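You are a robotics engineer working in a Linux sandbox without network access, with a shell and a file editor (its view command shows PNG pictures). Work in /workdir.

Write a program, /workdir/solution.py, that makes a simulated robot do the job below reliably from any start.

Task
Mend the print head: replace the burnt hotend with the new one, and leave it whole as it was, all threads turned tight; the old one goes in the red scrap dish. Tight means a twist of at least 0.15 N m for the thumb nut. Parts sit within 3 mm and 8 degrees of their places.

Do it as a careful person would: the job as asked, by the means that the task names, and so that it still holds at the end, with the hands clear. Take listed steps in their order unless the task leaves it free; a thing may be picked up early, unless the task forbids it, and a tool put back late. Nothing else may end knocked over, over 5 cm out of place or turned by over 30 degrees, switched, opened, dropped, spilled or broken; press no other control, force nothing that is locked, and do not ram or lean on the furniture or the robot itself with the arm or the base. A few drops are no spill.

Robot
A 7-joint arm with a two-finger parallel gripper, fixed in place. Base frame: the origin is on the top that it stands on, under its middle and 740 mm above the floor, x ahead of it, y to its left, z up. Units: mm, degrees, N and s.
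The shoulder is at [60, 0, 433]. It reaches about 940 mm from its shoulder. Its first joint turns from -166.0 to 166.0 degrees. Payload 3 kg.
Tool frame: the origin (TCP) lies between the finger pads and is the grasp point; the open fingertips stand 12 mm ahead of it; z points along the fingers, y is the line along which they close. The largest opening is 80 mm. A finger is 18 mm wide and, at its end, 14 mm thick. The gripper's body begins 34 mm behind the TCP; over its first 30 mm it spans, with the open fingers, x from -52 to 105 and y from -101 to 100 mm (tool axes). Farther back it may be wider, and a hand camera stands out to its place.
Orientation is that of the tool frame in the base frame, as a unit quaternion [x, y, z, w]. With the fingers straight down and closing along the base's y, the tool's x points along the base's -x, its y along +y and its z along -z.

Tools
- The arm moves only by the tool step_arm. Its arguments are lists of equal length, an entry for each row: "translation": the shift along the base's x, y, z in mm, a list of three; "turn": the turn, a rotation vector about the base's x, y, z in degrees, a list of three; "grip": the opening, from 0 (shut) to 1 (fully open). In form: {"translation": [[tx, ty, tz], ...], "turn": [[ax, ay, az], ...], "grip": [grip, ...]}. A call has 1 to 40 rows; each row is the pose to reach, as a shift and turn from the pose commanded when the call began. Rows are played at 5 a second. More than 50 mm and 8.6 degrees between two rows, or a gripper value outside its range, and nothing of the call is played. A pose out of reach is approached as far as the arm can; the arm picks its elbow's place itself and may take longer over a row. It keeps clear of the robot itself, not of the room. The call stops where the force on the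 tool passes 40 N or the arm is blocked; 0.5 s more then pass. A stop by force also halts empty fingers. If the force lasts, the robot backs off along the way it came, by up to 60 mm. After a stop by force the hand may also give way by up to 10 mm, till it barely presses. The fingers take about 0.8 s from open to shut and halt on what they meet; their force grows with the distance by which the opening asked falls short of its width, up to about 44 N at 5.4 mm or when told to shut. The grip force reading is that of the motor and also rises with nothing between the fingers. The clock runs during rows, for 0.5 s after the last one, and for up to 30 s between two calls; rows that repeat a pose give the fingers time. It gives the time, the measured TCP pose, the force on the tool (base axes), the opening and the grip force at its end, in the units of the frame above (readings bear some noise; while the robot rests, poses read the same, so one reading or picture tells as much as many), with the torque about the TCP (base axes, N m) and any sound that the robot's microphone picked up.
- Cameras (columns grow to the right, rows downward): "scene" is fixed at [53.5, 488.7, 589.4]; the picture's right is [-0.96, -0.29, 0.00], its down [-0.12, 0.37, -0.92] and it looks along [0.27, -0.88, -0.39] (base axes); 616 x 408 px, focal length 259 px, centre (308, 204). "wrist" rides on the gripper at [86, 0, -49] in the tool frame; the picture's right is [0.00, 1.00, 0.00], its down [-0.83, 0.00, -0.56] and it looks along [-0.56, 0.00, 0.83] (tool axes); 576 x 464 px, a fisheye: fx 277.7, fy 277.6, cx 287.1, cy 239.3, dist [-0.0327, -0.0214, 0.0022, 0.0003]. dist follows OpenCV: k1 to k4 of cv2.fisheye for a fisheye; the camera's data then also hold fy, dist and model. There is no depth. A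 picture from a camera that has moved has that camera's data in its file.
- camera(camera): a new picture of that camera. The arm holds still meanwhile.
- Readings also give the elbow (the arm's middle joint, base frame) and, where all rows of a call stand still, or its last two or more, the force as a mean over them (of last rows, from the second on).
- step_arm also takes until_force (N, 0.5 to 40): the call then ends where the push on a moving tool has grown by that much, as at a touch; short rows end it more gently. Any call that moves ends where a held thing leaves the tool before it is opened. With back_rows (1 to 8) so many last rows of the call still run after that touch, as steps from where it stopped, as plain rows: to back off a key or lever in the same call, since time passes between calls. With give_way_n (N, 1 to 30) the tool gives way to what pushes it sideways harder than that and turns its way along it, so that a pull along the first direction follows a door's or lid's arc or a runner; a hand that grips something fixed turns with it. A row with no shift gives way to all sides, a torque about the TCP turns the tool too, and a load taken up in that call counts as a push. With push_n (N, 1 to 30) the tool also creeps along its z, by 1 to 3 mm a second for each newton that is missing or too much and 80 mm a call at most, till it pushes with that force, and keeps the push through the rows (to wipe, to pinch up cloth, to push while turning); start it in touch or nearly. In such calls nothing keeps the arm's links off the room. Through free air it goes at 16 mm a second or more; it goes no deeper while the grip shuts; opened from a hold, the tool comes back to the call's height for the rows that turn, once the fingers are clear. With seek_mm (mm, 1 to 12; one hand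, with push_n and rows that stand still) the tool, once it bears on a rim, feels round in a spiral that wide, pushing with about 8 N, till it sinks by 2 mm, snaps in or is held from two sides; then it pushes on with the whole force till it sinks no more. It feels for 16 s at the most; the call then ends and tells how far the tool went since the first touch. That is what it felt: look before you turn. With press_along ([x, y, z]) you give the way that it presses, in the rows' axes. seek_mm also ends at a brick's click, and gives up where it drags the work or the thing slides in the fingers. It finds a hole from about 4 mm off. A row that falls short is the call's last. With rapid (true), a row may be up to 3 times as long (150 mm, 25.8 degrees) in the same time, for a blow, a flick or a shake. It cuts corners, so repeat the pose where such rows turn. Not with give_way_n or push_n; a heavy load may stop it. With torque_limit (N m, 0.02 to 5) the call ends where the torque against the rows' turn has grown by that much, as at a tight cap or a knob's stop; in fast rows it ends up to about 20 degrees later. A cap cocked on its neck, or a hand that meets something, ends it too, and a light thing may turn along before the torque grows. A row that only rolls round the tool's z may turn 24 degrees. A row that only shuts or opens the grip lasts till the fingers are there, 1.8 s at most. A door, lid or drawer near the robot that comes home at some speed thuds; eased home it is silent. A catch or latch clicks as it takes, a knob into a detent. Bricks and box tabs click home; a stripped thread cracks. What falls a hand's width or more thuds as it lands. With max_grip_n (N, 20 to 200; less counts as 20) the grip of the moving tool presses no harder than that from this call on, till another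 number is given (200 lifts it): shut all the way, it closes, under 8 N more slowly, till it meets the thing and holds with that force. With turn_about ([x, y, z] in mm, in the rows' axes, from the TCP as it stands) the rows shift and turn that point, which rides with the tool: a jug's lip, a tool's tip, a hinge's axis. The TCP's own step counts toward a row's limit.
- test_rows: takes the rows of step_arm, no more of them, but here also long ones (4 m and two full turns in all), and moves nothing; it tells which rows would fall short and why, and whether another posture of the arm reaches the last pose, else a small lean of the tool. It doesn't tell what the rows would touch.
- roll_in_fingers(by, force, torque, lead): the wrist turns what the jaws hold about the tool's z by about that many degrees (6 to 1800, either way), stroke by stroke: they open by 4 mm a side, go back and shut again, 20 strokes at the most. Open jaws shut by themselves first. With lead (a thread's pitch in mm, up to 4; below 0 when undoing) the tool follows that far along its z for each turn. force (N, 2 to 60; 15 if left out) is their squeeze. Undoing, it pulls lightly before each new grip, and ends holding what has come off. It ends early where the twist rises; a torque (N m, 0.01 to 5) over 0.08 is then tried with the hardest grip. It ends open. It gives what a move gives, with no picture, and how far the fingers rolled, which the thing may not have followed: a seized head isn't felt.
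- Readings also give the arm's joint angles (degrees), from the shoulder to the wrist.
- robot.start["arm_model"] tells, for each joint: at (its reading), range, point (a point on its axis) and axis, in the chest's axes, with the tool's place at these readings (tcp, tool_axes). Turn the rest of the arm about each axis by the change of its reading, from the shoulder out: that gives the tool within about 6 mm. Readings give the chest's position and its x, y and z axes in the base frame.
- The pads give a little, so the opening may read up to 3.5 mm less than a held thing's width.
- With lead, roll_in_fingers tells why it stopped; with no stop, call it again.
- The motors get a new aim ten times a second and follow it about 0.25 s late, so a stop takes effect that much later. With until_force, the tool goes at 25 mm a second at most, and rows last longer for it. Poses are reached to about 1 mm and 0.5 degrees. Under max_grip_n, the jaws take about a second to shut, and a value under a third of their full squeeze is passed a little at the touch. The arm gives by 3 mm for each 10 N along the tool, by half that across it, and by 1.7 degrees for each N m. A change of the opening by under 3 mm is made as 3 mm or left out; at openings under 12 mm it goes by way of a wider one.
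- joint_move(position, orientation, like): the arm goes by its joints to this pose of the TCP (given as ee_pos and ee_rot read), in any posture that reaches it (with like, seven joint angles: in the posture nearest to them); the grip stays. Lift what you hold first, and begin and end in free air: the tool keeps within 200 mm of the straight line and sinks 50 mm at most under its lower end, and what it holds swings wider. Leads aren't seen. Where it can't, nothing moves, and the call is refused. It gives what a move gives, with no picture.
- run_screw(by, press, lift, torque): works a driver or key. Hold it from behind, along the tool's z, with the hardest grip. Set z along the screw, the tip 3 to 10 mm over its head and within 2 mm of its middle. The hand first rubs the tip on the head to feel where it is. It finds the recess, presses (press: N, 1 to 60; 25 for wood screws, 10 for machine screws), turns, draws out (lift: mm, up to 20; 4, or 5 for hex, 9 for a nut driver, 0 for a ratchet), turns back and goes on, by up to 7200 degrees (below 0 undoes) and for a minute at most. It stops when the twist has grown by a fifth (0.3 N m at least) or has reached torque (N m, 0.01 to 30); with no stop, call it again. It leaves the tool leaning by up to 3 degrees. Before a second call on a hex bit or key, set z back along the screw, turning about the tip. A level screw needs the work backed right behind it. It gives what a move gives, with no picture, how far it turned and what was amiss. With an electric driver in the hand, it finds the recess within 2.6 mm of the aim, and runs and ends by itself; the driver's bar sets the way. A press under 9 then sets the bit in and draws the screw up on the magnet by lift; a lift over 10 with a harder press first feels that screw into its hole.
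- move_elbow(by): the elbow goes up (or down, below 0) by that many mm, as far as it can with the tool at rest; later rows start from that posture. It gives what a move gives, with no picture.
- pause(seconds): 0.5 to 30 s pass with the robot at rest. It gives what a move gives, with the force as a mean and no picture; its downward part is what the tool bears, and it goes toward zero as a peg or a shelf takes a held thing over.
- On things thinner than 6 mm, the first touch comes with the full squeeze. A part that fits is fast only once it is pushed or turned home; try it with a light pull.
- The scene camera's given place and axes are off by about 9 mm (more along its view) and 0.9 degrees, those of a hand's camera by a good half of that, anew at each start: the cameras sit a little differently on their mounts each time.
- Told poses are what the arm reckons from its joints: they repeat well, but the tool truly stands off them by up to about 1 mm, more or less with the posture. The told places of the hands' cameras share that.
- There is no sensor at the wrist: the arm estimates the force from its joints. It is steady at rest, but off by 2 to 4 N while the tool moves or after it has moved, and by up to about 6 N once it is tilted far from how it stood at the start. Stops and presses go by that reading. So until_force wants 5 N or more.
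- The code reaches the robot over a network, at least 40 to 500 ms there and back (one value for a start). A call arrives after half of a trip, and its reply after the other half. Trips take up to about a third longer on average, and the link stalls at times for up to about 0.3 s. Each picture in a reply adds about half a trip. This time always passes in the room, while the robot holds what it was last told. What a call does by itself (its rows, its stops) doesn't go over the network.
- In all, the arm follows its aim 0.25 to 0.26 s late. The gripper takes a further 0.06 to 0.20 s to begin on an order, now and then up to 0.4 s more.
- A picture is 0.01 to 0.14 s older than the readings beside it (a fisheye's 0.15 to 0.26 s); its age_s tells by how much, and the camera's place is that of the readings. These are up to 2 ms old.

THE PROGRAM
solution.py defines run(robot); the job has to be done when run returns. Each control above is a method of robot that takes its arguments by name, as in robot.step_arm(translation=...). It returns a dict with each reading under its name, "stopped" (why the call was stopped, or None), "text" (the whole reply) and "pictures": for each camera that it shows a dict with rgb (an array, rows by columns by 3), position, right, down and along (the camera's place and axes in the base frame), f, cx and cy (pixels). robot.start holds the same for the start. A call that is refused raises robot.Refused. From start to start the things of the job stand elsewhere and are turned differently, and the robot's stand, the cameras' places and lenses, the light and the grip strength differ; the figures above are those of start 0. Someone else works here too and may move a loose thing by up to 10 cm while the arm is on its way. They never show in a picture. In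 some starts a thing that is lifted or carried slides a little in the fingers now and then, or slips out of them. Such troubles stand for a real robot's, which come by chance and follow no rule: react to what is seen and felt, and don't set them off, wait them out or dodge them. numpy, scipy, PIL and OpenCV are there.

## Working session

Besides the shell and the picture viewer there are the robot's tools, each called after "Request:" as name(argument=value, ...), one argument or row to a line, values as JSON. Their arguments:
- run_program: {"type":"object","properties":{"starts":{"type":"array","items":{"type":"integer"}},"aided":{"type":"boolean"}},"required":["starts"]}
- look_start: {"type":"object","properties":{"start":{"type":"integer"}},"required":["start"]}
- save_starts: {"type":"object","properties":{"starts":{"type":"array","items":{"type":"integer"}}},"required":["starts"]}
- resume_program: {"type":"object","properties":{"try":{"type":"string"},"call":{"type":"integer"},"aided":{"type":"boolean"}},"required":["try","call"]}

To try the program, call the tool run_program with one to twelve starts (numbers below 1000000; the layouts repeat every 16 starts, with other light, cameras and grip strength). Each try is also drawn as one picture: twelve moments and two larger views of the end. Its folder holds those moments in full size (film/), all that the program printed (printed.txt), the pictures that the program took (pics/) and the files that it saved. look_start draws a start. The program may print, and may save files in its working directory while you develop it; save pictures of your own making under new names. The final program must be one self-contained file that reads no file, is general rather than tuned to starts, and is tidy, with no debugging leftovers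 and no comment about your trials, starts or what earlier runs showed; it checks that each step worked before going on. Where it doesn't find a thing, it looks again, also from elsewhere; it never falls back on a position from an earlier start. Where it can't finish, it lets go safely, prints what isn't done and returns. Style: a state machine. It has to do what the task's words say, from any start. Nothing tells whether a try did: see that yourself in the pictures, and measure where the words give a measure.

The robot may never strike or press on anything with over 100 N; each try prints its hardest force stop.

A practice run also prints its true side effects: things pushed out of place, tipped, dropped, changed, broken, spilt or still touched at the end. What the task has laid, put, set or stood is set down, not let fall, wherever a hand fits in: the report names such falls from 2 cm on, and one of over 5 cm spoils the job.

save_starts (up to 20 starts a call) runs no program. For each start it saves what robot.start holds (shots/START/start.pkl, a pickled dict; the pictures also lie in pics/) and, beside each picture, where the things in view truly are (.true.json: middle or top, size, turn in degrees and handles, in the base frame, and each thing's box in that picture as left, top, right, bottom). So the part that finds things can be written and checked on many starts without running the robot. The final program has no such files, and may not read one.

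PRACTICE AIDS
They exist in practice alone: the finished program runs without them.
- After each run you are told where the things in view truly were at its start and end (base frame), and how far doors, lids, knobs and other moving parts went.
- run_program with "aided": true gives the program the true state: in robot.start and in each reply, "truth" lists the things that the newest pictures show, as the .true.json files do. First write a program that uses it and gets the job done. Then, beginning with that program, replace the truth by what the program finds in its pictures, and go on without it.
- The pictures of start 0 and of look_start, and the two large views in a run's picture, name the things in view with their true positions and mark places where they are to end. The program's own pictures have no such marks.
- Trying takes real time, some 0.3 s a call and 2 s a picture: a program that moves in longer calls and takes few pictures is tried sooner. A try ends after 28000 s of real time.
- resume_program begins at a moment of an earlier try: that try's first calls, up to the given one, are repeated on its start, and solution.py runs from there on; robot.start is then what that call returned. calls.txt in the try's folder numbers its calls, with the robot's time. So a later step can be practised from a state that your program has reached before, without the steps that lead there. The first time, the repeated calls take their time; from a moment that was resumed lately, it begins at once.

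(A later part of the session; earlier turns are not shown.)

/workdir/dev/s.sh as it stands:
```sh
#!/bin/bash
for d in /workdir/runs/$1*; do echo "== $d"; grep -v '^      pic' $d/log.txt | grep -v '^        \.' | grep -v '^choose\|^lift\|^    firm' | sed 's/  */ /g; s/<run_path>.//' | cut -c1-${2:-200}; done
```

```bash
cd /workdir/dev && cat p2_vision.py
```

```text
# ---------------------------------------------------------------- pictures

OTHER = 100                 # added to the colour codes of other bodies in a painted picture


def grown(mask, pixels):
    return cv2.dilate(mask.view(np.uint8), np.ones((2 * pixels + 1,) * 2, np.uint8)).view(bool)


def middle_of(mask):
    moments = cv2.moments(mask.view(np.uint8), True)
    return np.array([moments["m10"], moments["m01"]]) / max(moments["m00"], 1)


def blobs(mask, least_area):
    """The largest patches of a mask, with small gaps closed."""
    labels, _ = ndimage.label(~grown(~grown(mask, 2), 2))
    areas = np.bincount(labels.ravel())[1:]
    return [labels == i + 1 for i in np.argsort(-areas)[:8] if areas[i] >= least_area]


class View:
    """A wrist picture, with the pose and the opening of the tool that took it."""

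    FIELD = 1.02                    # the lens shows this many radians around its axis
    PALM_X, PALM_Z = 30.0, -31.0    # the edge of the gripper's body that bounds the view

    def __init__(self, picture, tool, opening, mount):
        self.lens = picture
        self.tool = tool
        self.fingers = (finger_model(round(opening)), tool)
        self.told = np.eye(4)
        self.told[:3] = np.column_stack(
            [picture[key] for key in ("right", "down", "along", "position")])
        self.frame = self.told @ mount
        rgb = picture["rgb"].astype(np.float32)
        self.brightness = np.percentile(rgb.max(2), 70)
        self.image = cv2.GaussianBlur(rgb, (0, 0), 0.6) * np.float32(150 / max(self.brightness, 10))
        self.shape = rgb.shape[:2]

    @property
    def eye(self):
        return self.frame[:3, 3]

    def _bent(self, angle):
        k, square = self.lens["dist"], angle * angle
        return angle * (1 + square * (k[0] + square * (k[1] + square * (k[2] + square * k[3]))))

    def project(self, points):
        x, y, z = np.moveaxis((np.asarray(points, float) - self.eye) @ self.frame[:3, :3], -1, 0)
        radius = np.maximum(np.hypot(x, y), 1e-9)
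        scale = self._bent(np.minimum(np.arctan2(radius, z), 1.5)) / radius
        return np.stack([self.lens["cx"] + self.lens["f"] * x * scale,
                         self.lens["cy"] + self.lens["fy"] * y * scale], -1)

    def slopes(self, points):
        """How the points' pixels move with the points."""
        pixels = self.project(points)
        return np.stack([self.project(points + 0.01 * axis) - pixels for axis in np.eye(3)], -1) * 100

    def rays(self, pixels):
        pixels = np.asarray(pixels, float)
        x = (pixels[..., 0] - self.lens["cx"]) / self.lens["f"]
        y = (pixels[..., 1] - self.lens["cy"]) / self.lens["fy"]
        radius = np.maximum(np.hypot(x, y), 1e-9)
        angles = np.linspace(0, 1.5, 600)
        angle = np.interp(radius, self._bent(angles), angles)
        local = np.stack([x / radius * np.sin(angle), y / radius * np.sin(angle), np.cos(angle)], -1)
        return local @ self.frame[:3, :3].T

    def at_height(self, pixels, height):
        """Where the pixels' rays come down to a level plane."""
        rays = self.rays(pixels)
        return self.eye + rays * (height - self.eye[2]) / np.minimum(rays[..., 2:], -1e-3)

    def in_field(self, points):
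        """Which points lie in the picture and not behind the gripper's body."""
        sight = points - self.eye
        sight = sight / np.linalg.norm(sight, axis=-1, keepdims=True)
        pixels = self.project(points)
        eye = carry(inverse(self.tool), self.eye)
        palm_normal = self.tool[:3, :3] @ (self.PALM_Z - eye[2], 0, eye[0] - self.PALM_X)
        return ((sight @ self.frame[:3, 2] > np.cos(self.FIELD)) & (sight @ palm_normal > 0)
                & (pixels > 3).all(-1) & (pixels < np.array(self.shape[::-1]) - 4).all(-1))

    def hidden(self, points, bodies):
        """Which points lie behind the fingers or behind one of the (model, pose) bodies."""
        return behind(points, self.eye, [self.fingers, *bodies])

    def paint(self, bodies, others=()):
        """The colour codes that the bodies should show; the high and near solids come on top."""
        layers = []
        for offset, group in ((0, bodies), (OTHER, others)):
            for model, frame in group:
                corners = carry(frame, model.corners)
                outlines = np.split((self.project(corners) * 16).astype(np.int32),
                                    model.first_corners[1:])
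                low = np.minimum.reduceat(corners, model.first_corners)
                high = np.maximum.reduceat(corners, model.first_corners)
                ranks = high[:, 2] - np.linalg.norm(((low + high) / 2 - self.eye)[:, :2], axis=1) / 2
                layers += zip(ranks, [solid.code + offset for solid in model.solids], outlines)
        canvas = np.zeros(self.shape, np.uint8)
        for _, code, outline in sorted(layers, key=lambda layer: layer[0]):
            cv2.fillConvexPoly(canvas, cv2.convexHull(outline), code, shift=4)
        return canvas

    def sample(self, pixels):
        pixels = pixels.astype(np.float32)
        return cv2.remap(self.image, pixels[..., 0], pixels[..., 1], cv2.INTER_CUBIC)

    def valid(self):
        """The pixels that show the room rather than the hand or the lens's rim."""
        grid = np.dstack(np.meshgrid(np.arange(self.shape[1]), np.arange(self.shape[0])))
        return self.in_field(self.eye + self.rays(grid) * 100) & (self.paint([self.fingers]) == 0)

    def colours(self):
        """Masks of the table and of the parts' colours, judged against the table's hue."""
        logs = cv2.GaussianBlur(np.log(self.image + 3), (0, 0), 1.0)
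        red, green, blue = np.moveaxis(logs, -1, 0)
        value = np.exp(logs.max(2))
        warm, sandy = red - green, green - blue
        lit = self.valid & (value > 11)
        brown = lit & (warm > 0.05) & (warm < 0.6) & (sandy > 0.05) & (sandy < 0.75) & (value > 60)
        if brown.sum() > 2000:
            warm, sandy = warm - np.median(warm[brown]), sandy - np.median(sandy[brown])
        else:
            lit &= False
        shade = np.minimum(5 / value, 0.16)     # in the shade, the light comes off the table
        warm -= shade
        rich = warm + sandy > 0.17 + 2.3 * shade
        reddish = warm - 0.2 * sandy > 0.7 * shade
        deep = sandy < 0.18 - 5 / value
        return {
            "table": lit & (np.abs(warm - 0.3 * sandy) < 0.14) & (warm + sandy > -0.46) & ~rich,
            "red": lit & (warm > 0.05) & (warm - sandy > 0.42) & deep,
            "orange": lit & rich & reddish & ~deep,
            "yellow": lit & (sandy > 0.42) & ~reddish,
            "blue": lit & (warm < -0.2) & (sandy < -0.58),
            "black": self.valid & (value < 63),
        }


def behind(points, eye, bodies):
    """Which points one of the (model, pose) bodies hides from the eye."""
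    hidden = np.zeros(len(points), bool)
    for model, frame in bodies:
        back = inverse(frame)
        hidden |= model.hides(carry(back, points), carry(back, eye))
    return hidden


# ---------------------------------------------------------------- fitting models to edges

EDGE_NOISE = 1.0            # pixels; generous, as neighbouring edge points err together


def find_edges(view, points, tangents, reach):
    """Search across projected model edges for edges in the picture.

    Gives each edge's offset in pixels, its weight (0 where none was found), and how the
    offset changes when the point moves.
    """
    slopes = view.slopes(points)
    along = np.einsum("nij,nj->ni", slopes, tangents)
    length = np.linalg.norm(along, axis=1)
    along /= np.maximum(length, 1e-9)[:, None]
    across = np.column_stack([-along[:, 1], along[:, 0]])
    steps = np.arange(-reach - 1, reach + 1.01, 0.25)
    line = view.project(points)[:, None] + across[:, None] * steps[None, :, None]
    profile = sum(view.sample(line + side * along[:, None]) for side in (-1, 0, 1)) / 3
    contrast = np.linalg.norm(profile[:, 4:] - profile[:, :-4], axis=2)
    before, middle, after = contrast[:, :-2], contrast[:, 1:-1], contrast[:, 2:]
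    steps = steps[3:-3]
    merit = ((middle >= before) & (middle > after)) * middle * np.exp(-(steps / reach) ** 2 / 0.72)
    best = np.arange(len(points)), merit.argmax(1)
    bend = np.minimum(before[best] - 2 * middle[best] + after[best], -1e-6)
    offset = steps[best[1]] + 0.125 * (before[best] - after[best]) / bend
    found = (merit[best] > 0) & (middle[best] > 6) & (length > 0.25 * np.median(length))
    weight = found * np.minimum(1, middle[best] / 20)
    return np.where(found, offset, 0), weight, np.einsum("ni,nij->nj", across, slopes)


def match_edges(view, bodies, others, reach):
    """The bodies' edge points that show in a view, with what find_edges gives for them."""
    points, tangents = [], []
    for i, (model, frame) in enumerate(bodies):
        index = model.edges_seen(carry(inverse(frame), view.eye))
        own = carry(frame, model.points[index])
        shown = view.in_field(own) & ~view.hidden(own, [*bodies[:i], *bodies[i + 1:], *others])
        points.append(own[shown])
        tangents.append(model.tangents[index][shown] @ frame[:3, :3].T)
    points = np.vstack(points)
    if not len(points):
        return points, np.zeros(0), np.zeros(0), points
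    return points, *find_edges(view, points, np.vstack(tangents), reach)


def match_patches(view, bodies, reach):
    """Like match_edges, for the middles of the coloured patches: rough, but from afar."""
    painted = view.paint(bodies)
    points, offsets = [], []
    for colour in ("yellow", "blue", "orange"):
        expected = (painted == COLOURS.index(colour)) & view.valid
        seen = view.colours[colour] & grown(expected, reach)
        if expected.sum() > 30 and seen.sum() > 0.25 * expected.sum():
            points.append(view.at_height(middle_of(expected), 68))
            offsets.append(middle_of(seen) - middle_of(expected))
    points = np.reshape(points, (-1, 3))
    return (np.repeat(points, 2, 0), np.ravel(offsets), np.ones(2 * len(points)),
            view.slopes(points).reshape(-1, 3))


def robust_step(rows, offsets, weights, stiffness, drift, reach):
    """A weighted least squares step that ignores stray edges and respects a prior."""
    step = np.zeros(rows.shape[1])
    for _ in range(6):
        trust = (weights / EDGE_NOISE) ** 2 / (1 + ((offsets - rows @ step) / (reach / 4)) ** 2)
        step = np.linalg.solve(rows.T @ (rows * trust[:, None]) + np.diag(stiffness),
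                               rows.T @ (trust * offsets) - stiffness * drift)
    return step


def support_of(rows, offsets, weights, step):
    """The share of a model's visible edges that the picture confirms after a step."""
    return np.sum((weights > 0) * np.exp(-((offsets - rows @ step) / 0.8) ** 2)) / max(len(rows), 30)


def align(views, model, frame, slack, others, axes=np.eye(3)):
    """Fit a model's pose to the edges in some views; gives the pose and its support.

    The slack tells how far it may shift along the axes and turn about them.
    """
    stiffness, drift = 1 / np.square(slack), np.zeros(6)
    for reach in (4, 3, 2, 1.5, 1.5):
        matches = [match_edges(view, [(model, frame)], others, reach) for view in views]
        points, offsets, weights, slopes = map(np.concatenate, zip(*matches))
        pivot = carry(frame, model.middle)
        rows = np.hstack([slopes @ axes, np.radians(np.cross(points - pivot, slopes)) @ axes])
        step = robust_step(rows, offsets, weights, stiffness, drift, reach)
        frame = nudged(frame, np.concatenate([axes @ step[:3], axes @ step[3:]]), pivot)
        drift += step
    return frame, support_of(rows, offsets, weights, step)


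def whole_head(head):
    """The bodies of the assembled print head."""
    kinds = (HOTEND_KIND, CLAMP_KIND, NUT_KIND, DUCT_KIND)
    return [(CARRIAGE, head)] + [(kind.model, head @ kind.seat) for kind in kinds]


def calibrate(views, head):
    """Fit the whole head's pose and the camera's seat on the hand to several views together.

    Each view may also be a little off in place, as the arm is. Gives the head, the camera's
    true pose in its told one, and the views' edge support.
    """
    count = 12 + 3 * len(views)
    slack = [20, 20, 0.01, 0.01, 0.01, 20] + [5, 5, 5, 0.7, 0.7, 0.7] + [0.15] * (count - 12)
    stiffness, drift, mount = 1 / np.square(slack), np.zeros(count), np.eye(4)
    for reach in (40, 30, 20, 10, 8, 6, 5, 4, 3, 2, 2, 1.5, 1.5):
        blocks = []
        for number, view in enumerate(views):
            own = slice(12 + 3 * number, 15 + 3 * number)
            view.frame = shifted(view.told @ mount, drift[own])
            points, offsets, weights, slopes = (
                match_patches(view, whole_head(head), reach) if reach > 10
                else match_edges(view, whole_head(head), [], reach))
            rows = np.zeros((len(points), count))
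            rows[:, :3], rows[:, own] = slopes, -slopes
            rows[:, 3:6] = np.radians(np.cross(points - head[:3, 3], slopes))
            rows[:, 6:9] = -slopes @ view.frame[:3, :3]
            rows[:, 9:12] = -np.radians(np.cross(points - view.eye, slopes)) @ view.frame[:3, :3]
            blocks.append((rows, offsets, weights))
        step = robust_step(*map(np.concatenate, zip(*blocks)), stiffness, drift, reach)
        head = nudged(head, step[:6], head[:3, 3])
        mount = mount @ pose(*step[6:9], turn=step[9:12])
        drift += step
    for view in views:
        view.frame = view.told @ mount
    return head, mount, [support_of(*part, step) for part in blocks]


# ---------------------------------------------------------------- finding things

def share(mask, region):
    return np.count_nonzero(mask & region) / max(np.count_nonzero(region), 1)


def spot_head(view):
    """The rough pose of the assembled head, or None. A drawing of it has no table round it."""
    best, best_score = None, 0.4
    for blob in blobs(view.colours["yellow"], 30):
        nut = view.at_height(middle_of(blob), NUT_KIND.seat[2, 3] + NUT.middle[2])
        if np.linalg.norm(nut - view.eye) > 700:
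            continue
        for yaw in range(0, 360, 6):
            head = pose(*nut[:2], 0, yaw) @ pose(*-NUT_KIND.seat[:2, 3])
            painted = view.paint(whole_head(head))
            shares = [share(view.colours[colour], painted == COLOURS.index(colour))
                      for colour in ("yellow", "blue", "orange", "black")]
            around = grown(painted > 0, 16) & ~grown(painted > 0, 6) & view.valid
            score = np.prod(shares) ** 0.25 * min(1, share(view.colours["table"], around) / 0.5)
            if score > best_score:
                best, best_score = head, score
    return best


def agreement(views, kind, frame, others):
    """How well the colours in the views agree with a thing in a pose, from 0 to 1.

    In front of another body of its colour, they tell neither for it nor against it.
< truncated lines 316-338 >
... (1, 1, 0.5, 0.5, 0.25, 0.25):
        for move in moves:
            step = scale * np.concatenate([axes @ move[:3], axes @ move[3:]])
            for _ in range(6):
                moved = nudged(frame, step, carry(frame, kind.model.middle))
                moved_score = agreement(views, kind, moved, others)
                if moved_score <= score + 1e-3:
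                    break
                frame, score = moved, moved_score
    return frame


def nut_doubt(view, nut):
    """How far a view tells that the nut lies the other way round.

    Only its top has a hollow, and the far wall of that shows as a dark arc.
    """
    eye = carry(inverse(nut), view.eye)
    top_shows = bool(eye[2] > NUT.middle[2])
    end = np.array([0, 0, NUT_ENDS[top_shows]])
    if abs(eye[2] - end[2]) < 0.62 * np.linalg.norm(eye - end) or np.linalg.norm(eye) > 260:
        return 0.0
    spokes = end + np.pad(ring(24), ((0, 0), (0, 1)))[:, None] * np.arange(6, 11.1, 0.25)[:, None]
    light = view.sample(view.project(carry(nut, spokes)))[..., :2].sum(2) + 10
    banks = np.minimum(np.maximum.accumulate(light, 1), np.maximum.accumulate(light[:, ::-1], 1)[:, ::-1])
    arc = np.percentile((1 - light / banks).max(1), 80) > 0.055
    return 0.3 * (np.median(light) > 180 and arc != top_shows)


def clamp_doubt(view, clamp):
    """How far a view tells that the clamp lies the other way up. Its underside is plain."""
    eye = carry(inverse(clamp), view.eye)
    top_shows = eye[2] > 5
    if abs(eye[2] - 5) < 0.4 * np.linalg.norm(eye):
        return 0.0
    strip = np.dstack(np.meshgrid(range(-13, 14), range(-4, 5, 2), [10.1 * top_shows]))
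    light = np.log(np.maximum(view.sample(view.project(carry(clamp, strip)))[..., 2].mean(0), 0) + 10)
    step = np.abs(light[2:-2] - (light[:-4] + light[4:]) / 2).max()
    return 0.35 * (step < 0.06) if top_shows else 0.15 * (step > 0.09)


def heater_doubt(view, kind, hotend, others):
    """How far the nearest face of the block tells against a kind of hotend in a pose.

    The burnt block is black. A block's sides bear the cartridge; its top and bottom are plain.
    """
    faces = [hotend @ pose(*HEATER.middle, turn=(0, roll, 0)) @ pose(z=9.3) for roll in (0, 90, 180, 270)]
    eyes = np.array([carry(inverse(face), view.eye) for face in faces])
    nearest = np.argmax(eyes[:, 2])
    grid = np.array(list(itertools.product(np.arange(-7.5, 8), np.arange(-3.5, 4), [1])))
    points = carry(faces[nearest], grid * (1, 1, 0))
    shown = view.in_field(points) & ~view.hidden(points, [(BARREL, hotend), *others])
    if eyes[nearest, 2] < 0.4 * np.linalg.norm(eyes[nearest]) or shown.mean() < 0.7:
        return 0.0
    light = view.sample(view.project(points[shown])[None])[0, :, 1]
    black = np.median(light) < 40
    if black or kind is BURNT_KIND:
        return 0.6 * (black != (kind is BURNT_KIND))
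    even = grid[shown] @ np.linalg.lstsq(grid[shown], light, rcond=None)[0]
    mottle = np.std(light - even) / (light.mean() + 10)
    return np.interp(mottle, *(((0.02, 0.05), (0.15, 0)) if nearest % 2 else ((0.05, 0.11), (0, 0.3))))


def doubt(view, kind, frame, others):
    """How far the shading in a view speaks against a thing in a pose."""
    if kind.model is HOTEND:
        return heater_doubt(view, kind, frame, others)
    if kind is CLAMP_KIND:
        return clamp_doubt(view, frame)
    return nut_doubt(view, frame) if kind is NUT_KIND else 0.0


def rolled(hotend, roll):
    return hotend @ pose(z=HOTEND_AXIS, turn=(0, roll, 0)) @ pose(z=-HOTEND_AXIS)


def quarter_turns(view, hotend):
    """The other rolls of a hotend in which its block would show much the same in a view."""
    pixel = view.project(carry(hotend, HEATER.middle))
    for frame in (rolled(hotend, roll) for roll in (90, 180, 270)):
        middle = carry(frame, HEATER.middle)
        yield shifted(frame, view.at_height(pixel, middle[2]) - middle)


def missed_roll(views, hotend, others):
    """How far a hotend's pose has to be rolled about its axis for the block's edges to fit."""
    def support(roll):
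        frame = rolled(hotend, roll)
        matches = [match_edges(view, [(HEATER, frame)], [(BARREL, frame), *others], 3) for view in views]
        _, offsets, weights, _ = map(np.concatenate, zip(*matches))
        return np.sum(weights * np.exp(-(offsets / 1.4) ** 2)) / max(len(offsets), 20) + 0.06 * (roll == 0)

    return max(range(0, 360, 4), key=support)


@dataclass
class Sighting:
    """A pose in which a thing was seen, and how well its edges and colours bear that out."""

    frame: np.ndarray
    support: float
    agreement: float

    @property
    def merit(self):
        return self.support + self.agreement

    @property
    def sure(self):
        return self.merit > 0.85 and (self.agreement > 0.45 or self.support > 0.6)


def best_fit(views, kind, starts, slack, others, axes=np.eye(3)):
    """The best of the edge fits from several first guesses, and from poses that look alike.

    All else being equal, a thing is taken to be upright.
    """
    def fit(guess):
        frame, support = align(views, kind.model, guess, slack, others, axes)
        doubts = [doubt(view, kind, frame, others) for view in views]
        return Sighting(frame, support, agreement(views, kind, frame, others) - max(doubts))

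    best = max(map(fit, starts), key=lambda sighting: sighting.merit + 0.1 * (lean(sighting.frame) < 30))
    for _ in range(3):
        guesses = [best.frame @ change for change in kind.lookalikes if slack != FIRM or kind.round]
        if kind is HOTEND_KIND:
            guesses += quarter_turns(views[-1], best.frame)
        rivals = [rival for rival in map(fit, guesses) if rival.merit > best.merit + (
            0.01 if gap_between(rival.frame, best.frame)[1] < 45 else 0.1)]
        if not rivals:
            break
        best = max(rivals, key=lambda sighting: sighting.merit)
    for _ in range(2 if kind is HOTEND_KIND and best.merit > 0.5 else 0):
        roll = missed_roll(views, best.frame, others)
        if not roll:
            break
        best = fit(rolled(best.frame, roll))
    return best


def likelier(plain, unusual, margin=0.12):
    """Of two sightings or Nones, the plain one, unless the other fits better by a margin."""
    return unusual if plain is None or unusual and unusual.merit > plain.merit + margin else plain


LEVEL = (5, 5, 0.3, 0.05, 0.05, 10)     # the slack of a thing that lies on a known surface
LOOSE = (4, 4, 4, 8, 8, 8)              # of a thing that may lie any way
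FIRM = (1, 1, 0.4, 0.3, 0.3, 0.5)       # of a thing that sits as expected, in the tool's axes
SLID = (3, 1, 3, 1, 8, 1.5)             # of a thing that has slid between the fingers


def fit_near(views, kind, expected, others, slack):
    """The sighting of a thing that should have an expected pose, but may have left it."""
    axes = views[0].tool[:3, :3]
    firm = best_fit(views, kind, [expected], FIRM, others, axes)
    rough = climb(views, kind, expected, 0.6 * np.where(np.greater(slack, 2), slack, 0), others, axes)
    moved = best_fit(views, kind, [expected, rough], slack, others, axes)
    LOG.note("firm", LOG.rel(expected, firm.frame), firm.support, firm.agreement, "moved", LOG.rel(expected, moved.frame), moved.support, moved.agreement)  # dev
    return likelier(firm, moved)


def is_bare(view, place, bodies):
    """Whether a view shows nothing but table round a place, as far as the bodies let it."""
    points = place + np.vstack([np.column_stack([radius * ring(24), np.zeros(24)])
                                for radius in (8, 16, 24, 32, 40, 48)])
    points = points[view.in_field(points) & ~view.hidden(points, bodies)]
    column, row = np.round(view.project(points)).astype(int).T
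    return len(points) > 50 and view.colours["table"][row, column].mean() > 0.93


def has_left(view, body, others):
    """The share of a body's outline in which a view shows the table instead."""
    painted = view.paint([body], others)
    outline = (painted > 0) & (painted < OTHER) & view.valid
    return share(view.colours["table"], outline) if np.count_nonzero(outline) > 100 else 0.0


def blocks_in_dish(view, dish, burnt):
    """The patches on the dish's red floor that may be a hotend's block, a burnt or a new one."""
    floor = (view.paint([(DISH_INSIDE, dish)]) > 0) & view.valid
    scale = view.lens["f"] / np.linalg.norm(view.eye - dish[:3, 3])
    plain = ~view.colours["red"] & ~view.colours["orange"] & (view.colours["black"] == burnt)
    return blobs(floor & plain, 70 * scale ** 2)


def patches_of(view, kind, others, ground):
    """The patches of a kind's colour on the ground.

    Left out are those that a known body accounts for, and drawings, with no table round them.
    """
    painted = view.paint(others)
    taken = grown(painted == COLOURS.index(kind.colour), 4)
    setting = view.colours["table"] | (painted > 0)
    return [blob for blob in blobs(view.colours[kind.colour] & ~taken, 40)
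            if ground.is_open(view.eye, view.at_height(middle_of(blob), 20))
            and share(setting, grown(blob, 12) & ~grown(blob, 4) & view.valid) > 0.3]


def spot_lying(views, kind, others, ground):
    """The best sighting of a thing at rest on the table, or None; the last view leads."""
    view, guesses = views[-1], collections.defaultdict(list)
    for blob, rest in itertools.product(patches_of(view, kind, others, ground), kind.rests):
        height = carry(kind.lying(0, 0, 0, rest), kind.model.middle)[2]
        place = view.at_height(middle_of(blob), height)
        scale = view.lens["f"] * kind.model.radius / np.linalg.norm(place - view.eye)
        if not 0.15 < np.count_nonzero(blob) / scale ** 2 < 4:
            continue
        for yaw in range(0, 360 if rest[0] % 180 or rest[1] else 360 // kind.symmetry, 15):
            frame = kind.lying(*place[:2], yaw, rest)
            own = view.paint([(kind.model, frame)], others) == COLOURS.index(kind.colour)
            if (own & view.valid).any():
                frame = shifted(frame, place - view.at_height(middle_of(own & view.valid), height))
            guesses[rest].append((agreement([view], kind, frame, others), frame))
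    leaders = [guess for group in guesses.values() for guess in sorted(group, key=lambda guess: -guess[0])[:3]]
    least = max([0.25] + [0.7 * score for score, _ in leaders])
    starts = [climb(views, kind, frame, (3, 3, 0, 0, 0, 6), others) for score, frame in leaders if score > least]
    return best_fit(views, kind, starts, LEVEL, others) if starts else None


def spot_in_dish(views, kind, dish, others):
    """The best sighting of a hotend in the dish, red on red, or None; the last view leads."""
    places = [views[-1].at_height(middle_of(blob), DISH_FLOOR + HOTEND_AXIS)
              for blob in blocks_in_dish(views[-1], dish, kind is BURNT_KIND)[:2]]
    starts = [pose(*place[:2], DISH_FLOOR, yaw) @ pose(y=-HEATER_Y)
              for place in places for yaw in range(0, 360, 8)]
    return best_fit(views, kind, starts, LOOSE, others) if starts else None


def spot_askew(views, kind, others, ground):
    """The best sighting of a thing in any pose, where its patches in two views meet; or None."""
    eyes = np.array([view.eye for view in views])
    sights = [[view.rays(middle_of(blob)) for blob in patches_of(view, kind, others, ground)[:3]]
              for view in views]
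    places = []
    for rays in map(np.array, itertools.product(*sights)):
        lengths = np.linalg.lstsq(rays.T * (1, -1), eyes[1] - eyes[0], rcond=None)[0]
        ends = eyes + rays * lengths[:, None]
        if np.linalg.norm(ends[0] - ends[1]) < 14 and -10 < ends[:, 2].mean() < 105 and max(lengths) < 450:
            places.append(ends.mean(0))
    tilts = [(0, 0, 0), (180, 0, 0)] + [(*(angle * axis), 0) for angle in (45, 90, 135) for axis in ring(8)
                                        if bearing(axis) % 360 < 360 / kind.symmetry - 1]
    guesses = [pose(*place, yaw) @ pose(turn=tilt) @ pose(*-kind.model.middle)
               for place in places[:2] for tilt in tilts for yaw in range(0, 360, 30)]
    for keep, steps in ((10, (4, 4, 4, 12, 12, 12)), (4, (2, 2, 2, 6, 6, 6))):
        guesses.sort(key=lambda frame: -agreement(views, kind, frame, others))
        guesses = [climb(views, kind, frame, steps, others) for frame in guesses[:keep]]
    return best_fit(views, kind, guesses, LOOSE, others) if guesses else None


class Ground:
    """A map of the table: where it is bare, and where something unknown stands on it."""

    CELL = 5.0
    HALF = 110
    RADIUS = 540.0          # things are looked for this far round its centre

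    def __init__(self, centre):
        self.centre = centre
        self.corner = centre[:2] - self.HALF * self.CELL
        cells = np.dstack(np.mgrid[:2 * self.HALF, :2 * self.HALF]) * self.CELL + self.corner
        self.points = np.dstack([cells, np.zeros(cells.shape[:2])])
        self.votes = np.zeros(cells.shape[:2], int)
        self.to_foreign = self.to_rim = np.zeros(cells.shape[:2])

    def add(self, view, bodies):
        shown = view.in_field(self.points)
        shown &= np.linalg.norm(self.points - view.eye, axis=2) < 2.2 * view.eye[2]
        column, row = np.round(view.project(self.points[shown])).astype(int).T
        table = view.colours["table"]
        known = grown((view.paint([], bodies) > 0) | view.colours["red"], 8)
        self.votes[shown] += (~grown(~table, 1))[row, column]
        self.votes[shown] -= 2 * (view.valid & ~table & ~known)[row, column]
        foreign = ndimage.binary_opening(self.votes < 0, np.ones((6, 6)))
        self.to_foreign = self._distance_to(self._distance_to(foreign) <= 60) + 60
        self.to_rim = self._distance_to(~ndimage.binary_closing(self.votes > 0))

    def _distance_to(self, mask):
        """Each cell's distance to a mask, negative inside it."""
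        if not mask.any():
            return np.full(mask.shape, self.HALF * self.CELL)
        return self.CELL * (ndimage.distance_transform_edt(~mask)
                            - ndimage.distance_transform_edt(mask))

    def _read(self, field, points):
        cells = (np.atleast_2d(points)[:, :2] - self.corner) / self.CELL
        return ndimage.map_coordinates(field, cells.T, order=1, mode="nearest")

    def room(self, point):
        """How far the bare table reaches round a point."""
        return self._read(self.to_rim, point)[0]

    def gap(self, points):
        """The points' least distance to the unknown things, which are low or lean away."""
        overhang = 0.52 * np.maximum(points[:, 2] - 5, 0)
        return np.min(self._read(self.to_foreign, points) + overhang)

    def is_open(self, eye, place):
        """Whether a place lies within the map and is not seen through an unknown thing."""
        return (np.linalg.norm(place - self.centre) < self.RADIUS
                and self.gap(np.linspace(eye, place, 30)) > -20)
```

```bash
cd /workdir/dev && ./s.sh 033_start6 220 | grep -v 'reviewed\|0.0 0.0 UNSURE' | head -230
```

```text
== /workdir/runs/033_start6
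find_head call 0 t 0.0
measure_head call 4 t 4.6
 head [145.73 561.36 -0. -0. -0. 45.09] mount [ 8.31 -2.27 -5.53 -0.63 -0.26 0.08] [0.54 0.57 0.46 0.59 0.53]
survey call 19 t 25.4
 sight scrap dish [133.42 -18.06 -0.17 -0. 0.01 17.14] 0.35 0.96 
 sight new hotend [-109.51 -11.8 -0.02 0. -0. 155.96] 0.43 0.62 
take_off fan duct call 22 t 31.1
 seat fan duct [-0.01 -0.56 -0.34 0.13 -0.09 0.03] 0.54 0.67 
 gripped fan duct [-0.05 0.07 0.4 -0.04 0.11 0.25] 40.8 [-0.6 0.3 -3.6]
park fan duct call 30 t 48.3
 held fan duct [-0.17 0.14 -0.63 0.46 -0.1 -0.27] vs usual [-0.17 0.14 -0.63 0.46 -0.1 -0.27] 0.64 0.69 
 sight new hotend [-111.57 -5.99 21.37 168.39 -39.41 29.69] 0.26 0.75 
 down [ 0.63 -159.59 -0.54 0.45 -0.15 -15.2 ]
take_off thumb nut call 37 t 64.6
 seat thumb nut [-0.01 0.13 -0.42 0.13 -0.07 0.08] 0.66 0.81 
 gripped thumb nut [-0.1 0.93 9.2 -0.04 0.12 82.36] 22.8 [-0.4 0.9 -2. ]
park thumb nut call 54 t 249.2
 held thumb nut [-0.27 -0.1 -0.15 0.21 -0.11 15.09] vs usual [-0.27 -0.1 -5.65 0.21 -0.11 15.09] 0.61 0.88 
 sight new hotend [105.66 -34.42 4.52 4.67 0.19 1.89] 0.19 0.49 UNSURE askew won; lying [-120.62 -5.74 2.53 -56.63 -7.55 -155.57] 0.15 0.32 UNSURE
 sight fan duct [ 0.49 -159.85 -0.46 0.01 -0.01 -14.89] 0.62 0.76 
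 down [ 99.96 -159.47 -0.76 0.32 -0.08 14.97]
take_off clamp call 61 t 269.5
 seat clamp [-0.43 0.49 -0.18 -0.06 0.01 0.36] 0.62 0.88 
 gripped clamp [-0.34 0.17 0.5 0.05 0.11 0.2 ] 15.4 [-0.9 -0.3 -1.1]
park clamp call 70 t 284.6
 held clamp [ 1.88 0.17 -1.89 -0.19 -0.5 0.27] vs usual [ 1.88 0.17 -1.89 -0.19 -0.5 0.27] 0.76 0.84 
 sight new hotend [-109.65 -11.75 0.04 0. -0.01 156.57] 0.35 0.78 
 sight thumb nut [ 81.94 -150.56 11.66 90.4 -10.12 25.35] 0.91 0.77 
 sight fan duct [ -0.04 -158.83 -0.05 0. 0. -14.45] 0.47 0.78 
 down [ -97.57 -158.88 -1.78 -0.1 -0.64 30.23]
take_off burnt hotend call 78 t 306.1
 gripped burnt hotend [-0.14 -0.24 0.39 0.11 0.05 -0.01] 20.8 [-0.7 0.3 -1.6]
discard burnt hotend call 86 t 321.9
 held burnt hotend [ 0.03 3.27 -3.01 1.84 0.31 0.26] vs usual [ 0.03 3.27 -3.01 1.84 0.31 0.26] 0.58 0.72 
 sight scrap dish [133.42 -21.67 0.01 0. 0. 16.89] 0.32 0.94 
 down [134.63 -15.73 1.39 1.89 0.32 -14.83]
locate burnt hotend call 93 t 337.1
 sight new hotend [-107.69 -13.07 -0.02 0. -0. 155.83] 0.4 0.52 
 sight thumb nut [ 100.6 -159.01 0. 0. 0. -28.3 ] 0.92 0.58 
 sight fan duct [-225.39 281.33 0.09 0. 0. -36.37] 0.31 0.3 UNSURE
 sight scrap dish [135.64 -18.49 -0.25 0. 0. 17.22] 0.29 0.94 
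pick_up new hotend call 97 t 341.5
 sight fan duct [ -0.16 -157.57 -0.01 -0. 0. -16.74] 0.58 0.88 
 sight new hotend [-109.45 -11.99 -0.11 0. -0. 156.36] 0.69 0.85 
 sight fan duct [ -0.35 -158.2 -0.01 0. 0. -16.24] 0.36 0.98 
 sight new hotend [-109.51 -12.47 -0.07 0. -0.01 156.01] 0.63 0.87 
 gripped new hotend [ 0.03 0.01 0.11 -0.09 -0.48 -0. ] 20.6 [-0.6 0.3 -1.1]
insert new hotend call 108 t 373.6
TROUBLE Trouble: it has to be taken anew
recover new hotend call 108 t 373.6
park new hotend call 110 t 376.8
 held new hotend [-0.14 0.24 -0.31 -0.24 -0.01 0.18] vs usual [ 0.01 5.5 1.22 -0.26 0.42 -179.82] 0.6 0.88 
 sight scrap dish [135.63 -17.43 -0.01 0. 0. 17.3 ] 0.53 0.54 
 sight fan duct [ 1.33 -157.95 0.01 0. 0. -12.73] 0.89 0.81 
 down [-149.48 -79.74 -0.47 0.02 -0.58 90.02]
pick_up new hotend call 117 t 392.8
 sight fan duct [ 3.34 -159.07 -0.11 0.01 0. -13.79] 0.49 0.77 
 sight new hotend [-149.26 -79.45 -0.11 0. -0. 89.91] 0.7 0.83 
 sight new hotend [-149.02 -79.98 -0.12 0. -0. 89.53] 0.65 0.77 
 gripped new hotend [-0.1 -0.07 -0. 0. -0. -0.62] 20.6 [-0.6 -1. 0.2]
insert new hotend call 129 t 423.8
 held new hotend [-0.78 0.12 -0.45 0.08 0.01 0.25] vs usual [-0.45 0.58 -0.48 0.13 0.11 -0.16] 0.57 0.66 
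 tried [-0. 0. -0. 0.] -> [-0.07 -0.19 3.63 0.24] [ 0. -0.7 -1.8]
 walls [ 0.77 -0.57 0.56] [ 0.52 0.45 3.34 -0.36 -0.21 0.19]
 seated new hotend [ 0.36 0.09 -0.47 -0.15 -0.12 0.24] from goal [ 0.36 0.09 -0.47 -0.15 -0.12 0.24] [-0.8 -0.1 1.2]
verify new hotend call 141 t 447.5
 checked new hotend [0.71 0.37 0.12 0.04 0.01 0.7 ] 0.57 0.82 
pick_up clamp call 149 t 459.1
 sight fan duct [ 0.14 -159. -0.21 0.01 0. -14.55] 0.46 0.75 
 sight clamp [ -99.36 -158.72 -0.32 0. 0. 30.07] 0.61 0.89 
 sight thumb nut [ 102.12 -158.98 -0.02 0. 0. 21.16] 0.64 0.55 
 sight fan duct [ 1.24 -158.97 -0.31 0. 0. -15.03] 0.55 0.76 
 sight clamp [ -99.83 -158.63 -0.33 0. 0. 29.8 ] 0.73 0.91 
 gripped clamp [-0.03 0.1 -0. -0. 0. 0. ] 15.4 [-0.7 -0.8 -0.9]
insert clamp call 161 t 488.1
 held clamp [ 2.93 -0.58 -4.05 -0.2 -1.49 0.11] vs usual [ 2.99 -0.6 -4.37 -0.35 -1.51 0.28] 0.63 0.83 
TROUBLE Trouble: it has to be taken anew
recover clamp call 163 t 491.2
park clamp call 165 t 494.9
 held clamp [-0.63 0.67 0.16 -0.01 -0.01 0.05] vs usual [ 2.36 0.07 -4.24 -0.37 -1.52 0.33] 0.74 0.76 
 sight fan duct [ -0.07 -158.91 -0.29 0.02 0. -13.73] 0.55 0.78 
 down [-100.92 -119.86 -1.94 -0.06 -1.53 30.54]
pick_up clamp call 172 t 510.4
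 sight fan duct [ 0.01 -158.88 -0.21 0.01 0. -14.64] 0.46 0.76 
 sight clamp [-102.66 -120.91 -0.2 0. 0. 30.29] 0.75 0.89 
 sight scrap dish [124.11 -20.61 -0.1 0. -0. 18.1 ] 0.37 0.55 
 sight fan duct [ 0.99 -159.77 -0.07 0. 0. -17.4 ] 0.53 0.85 
 sight clamp [-103.14 -120.61 -0.17 -0. 0. 30.14] 0.75 0.92 
 gripped clamp [0.06 0.06 0.1 0.46 0.22 0.16] 15.6 [-1.2 -0.9 -1.7]
insert clamp call 184 t 536.0
 held clamp [ 2.19 -0.37 -1.71 0.07 -1.77 -0.01] vs usual [ 2.04 -0.28 -1.58 0.23 -1.75 -0.08] 0.55 0.87 
 tried [-0.43 0.49 -0.18 0.36] -> [-0.26 0.7 14.97 0.27] [-1.2 0.6 -1.7]
 tried [-1.49 0.21 -0.18 0.36] -> [-1.04 0.21 14.87 0.27] [-1.1 0.8 -0.1]
 tried [-0.72 -0.57 -0.18 0.36] -> [-0.31 -0.45 14.88 0.12] [-0.7 -0.9 -0.2]
 tried [ 0.35 -0.29 -0.18 0.36] -> [ 1.38 -0.28 10.87 0.01] [2. 1.4 0.4]
 tried [ 1.37 -0.27 -0.18 0.36] -> [ 1.65 -0.03 1.77 0.12] [-0.7 -0.2 -1.7]
 seated clamp [ 2.11 0.21 -1.32 0.34 -0.3 0.52] from goal [ 2.54 -0.29 -1.14 0.4 -0.31 0.16] [0.1 0.6 4.5]
verify clamp call 208 t 572.2
 checked clamp [ 0.29 0.51 -0.05 0.26 0.06 0.27] 0.64 0.87 
pick_up thumb nut call 217 t 586.5
 sight scrap dish [134.97 -18.91 -0.13 -0. 0. 17.07] 0.38 0.92 
 sight fan duct [ 1.65 -159.92 -0.04 0. 0.01 -14.32] 0.36 0.53 
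 sight thumb nut [ 100.2 -160.05 -0.06 0.01 0. 16.58] 0.65 0.78 
 sight fan duct [ 0.71 -159.34 -0.2 0.01 -0. -15.11] 0.43 0.59 
 sight thumb nut [ 99.78 -159.55 -0.31 0.01 -0.01 -27.09] 0.56 0.87 
 gripped thumb nut [-0.09 0.27 -0.1 -0.41 -0.02 -0.41] 23.6 [-0.8 -0.3 -2.3]
insert thumb nut call 230 t 616.5
 held thumb nut [-0.41 -0.1 0.01 0.25 0.11 -0.04] vs usual [-0.15 0.05 0.11 0.14 -0.08 -0.38] 0.57 0.87 
 tried [-0.01 0.13 -0.42 0.08] -> [ 0.19 0.13 4.71 -0.14] [ 0.4 0.6 -1.1]
 pull 0.1 [ -0.4 4. -10.4]
 seated thumb nut [ 0.35 0.51 4.41 0.44 -0.16 -119.37] from goal [ 0.36 0.39 4.83 0.28 -0.26 -119.45] [-0.7 1.9 -0.8]
tighten thumb nut call 239 t 633.0
verify thumb nut call 261 t 811.4
 checked thumb nut [ 0.21 -0.01 0.07 0.32 -0.3 -5.52] 0.62 0.85 
pick_up fan duct call 270 t 825.3
 sight fan duct [ 0.52 -159.78 -0.29 0.01 0. -14.81] 0.48 0.67 
 sight fan duct [ -29.37 -244.16 20.38 19.28 88.5 -19.27] 0.19 0.34 UNSURE
 sight scrap dish [134.67 -18.85 -0.12 -0. 0. 16.67] 0.33 0.88 
 sight fan duct [ -28.5 -241.31 20.38 22.83 87.89 -22.82] 0.22 0.36 UNSURE
 sight fan duct [ 3.41 -257.99 -0.09 0. 0. -12.25] 0.4 0.6 | askew [ -16.56 -241.11 -7.12 40.34 70.7 -47.84] 0.21 0.52 UNSURE
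 sight fan duct [ 2.82 -259.18 -0.21 0.01 0. -12.22] 0.7 0.57 
 gripped fan duct [ 0. 0. -0. -0. 0. 0.] 41.0 [ 0.1 0.1 -1.8]
insert fan duct call 291 t 872.9
 held fan duct [ 0.48 0. -0.59 0.33 -0.08 -0.02] vs usual [ 0.1 -0.42 -0.39 0.24 -0.13 -0.03] 0.59 0.43 UNSURE
TROUBLE Trouble: it has to be taken anew
recover fan duct call 293 t 876.4
park fan duct call 295 t 880.0
 held fan duct [ 0.43 0.08 -0.49 0.34 -0.03 -0.35] vs usual [ 0.05 -0.34 -0.28 0.25 -0.09 -0.36] 0.6 0.79 
 down [ -99. -120.4 -0.78 0.29 -0.19 -0.48]
pick_up fan duct call 302 t 893.6
 sight fan duct [ -99.13 -119.39 -0.15 0. 0. 0.41] 0.57 0.61 
 sight fan duct [ -99.39 -120.24 -0.29 0.01 -0. -0.3 ] 0.66 0.63 
 gripped fan duct [ 0. 0. 0. 0. 0. -0.] 41.0 [-0.6 -0.1 -1.5]
insert fan duct call 314 t 915.2
 held fan duct [ 0.13 0.02 -0.45 0.12 -0.04 0.05] vs usual [-0.16 -0.42 -0.74 0.13 -0.04 -0.14] 0.6 0.44 UNSURE
TROUBLE Trouble: it has to be taken anew
recover fan duct call 316 t 917.8
park fan duct call 318 t 921.3
 held fan duct [-0.22 0.26 -0.4 0.35 0.02 -0.18] vs usual [-0.51 -0.18 -0.68 0.35 0.02 -0.36] 0.58 0.79 
 down [-100.1 -119.63 -0.58 0.36 0.02 -0.01]
pick_up fan duct call 325 t 934.6
 sight fan duct [ -99.96 -119.04 -0.17 0. 0.01 0.47] 0.59 0.61 
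 sight fan duct [-100.02 -119.82 -0.36 0.01 -0. 0.19] 0.61 0.64 
 gripped fan duct [ 0.05 0.02 0.1 0.04 -0.11 0. ] 41.0 [-1.3 0. -0.6]
insert fan duct call 337 t 955.9
 held fan duct [ 0.06 -0.28 -0.26 0.3 0.01 -0.07] vs usual [ 0.03 -0.29 -0.02 0.35 -0.1 -0.13] 0.59 0.43 UNSURE
TROUBLE Trouble: it has to be taken anew
recover fan duct call 339 t 958.4
park fan duct call 341 t 962.1
 held fan duct [-0.23 -0.23 -0.16 0.14 0.07 -0.34] vs usual [-0.26 -0.23 0.08 0.19 -0.04 -0.39] 0.56 0.78 
 down [ -99.78 -120.03 -0.52 0.19 -0.04 -0.66]
pick_up fan duct call 348 t 975.5
 sight fan duct [ -99.81 -119.02 -0.22 0. 0.01 0.13] 0.57 0.61 
 sight fan duct [ -99.85 -119.79 -0.35 0. 0. -0.38] 0.66 0.64 
 gripped fan duct [ 0. 0. 0.1 0. 0. -0. ] 41.0 [-1. 0. 0.1]
insert fan duct call 360 t 997.1
 held fan duct [-0.62 -0.11 -0.37 0.23 0.08 -0.22] vs usual [-0.4 -0.33 -0.12 0.34 0.12 -0.23] 0.61 0.42 
 tried [-0.01 -0.56 -0.34 0.03] -> [ 0.28 -0.35 0.68 0.01] [-0.4 -0.4 1.3]
 press -0.3 0.72 [-1.2 -6.6 16.3]
 pull 2.5 [ 0.3 0.7 -1.1]
 press -1.3 -0.28 [ -0.7 -11.9 24.4]
 pull 0.0 [-0.6 0.7 -6.3]
 press -1.3 -0.28 [ -2. -11.7 21.1]
 seated fan duct [-0.02 -0.16 -0.62 0.37 -0.24 -0.09] from goal [-0.01 0.4 -0.29 0.24 -0.14 -0.13] [-1. -1.3 -0.7]
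verify fan duct call 373 t 1023.8
 checked fan duct [-0.09 0.17 -0.23 -0.14 0. 0.11] 0.55 0.72 
inspect call 382 t 1036.2
 sight scrap dish [136.32 -20.18 -0.15 0. 0. 17.16] 0.37 0.95 
 checked clamp [ 0.24 0.31 -0.27 0.04 -0.03 0.51] 0.67 0.88 
 checked thumb nut [ 0.13 -0.01 0.16 0.32 -0.38 -5.51] 0.6 0.86 
 checked fan duct [ 0.01 0.11 -0.19 -0.09 -0.06 0.04] 0.59 0.72 
```

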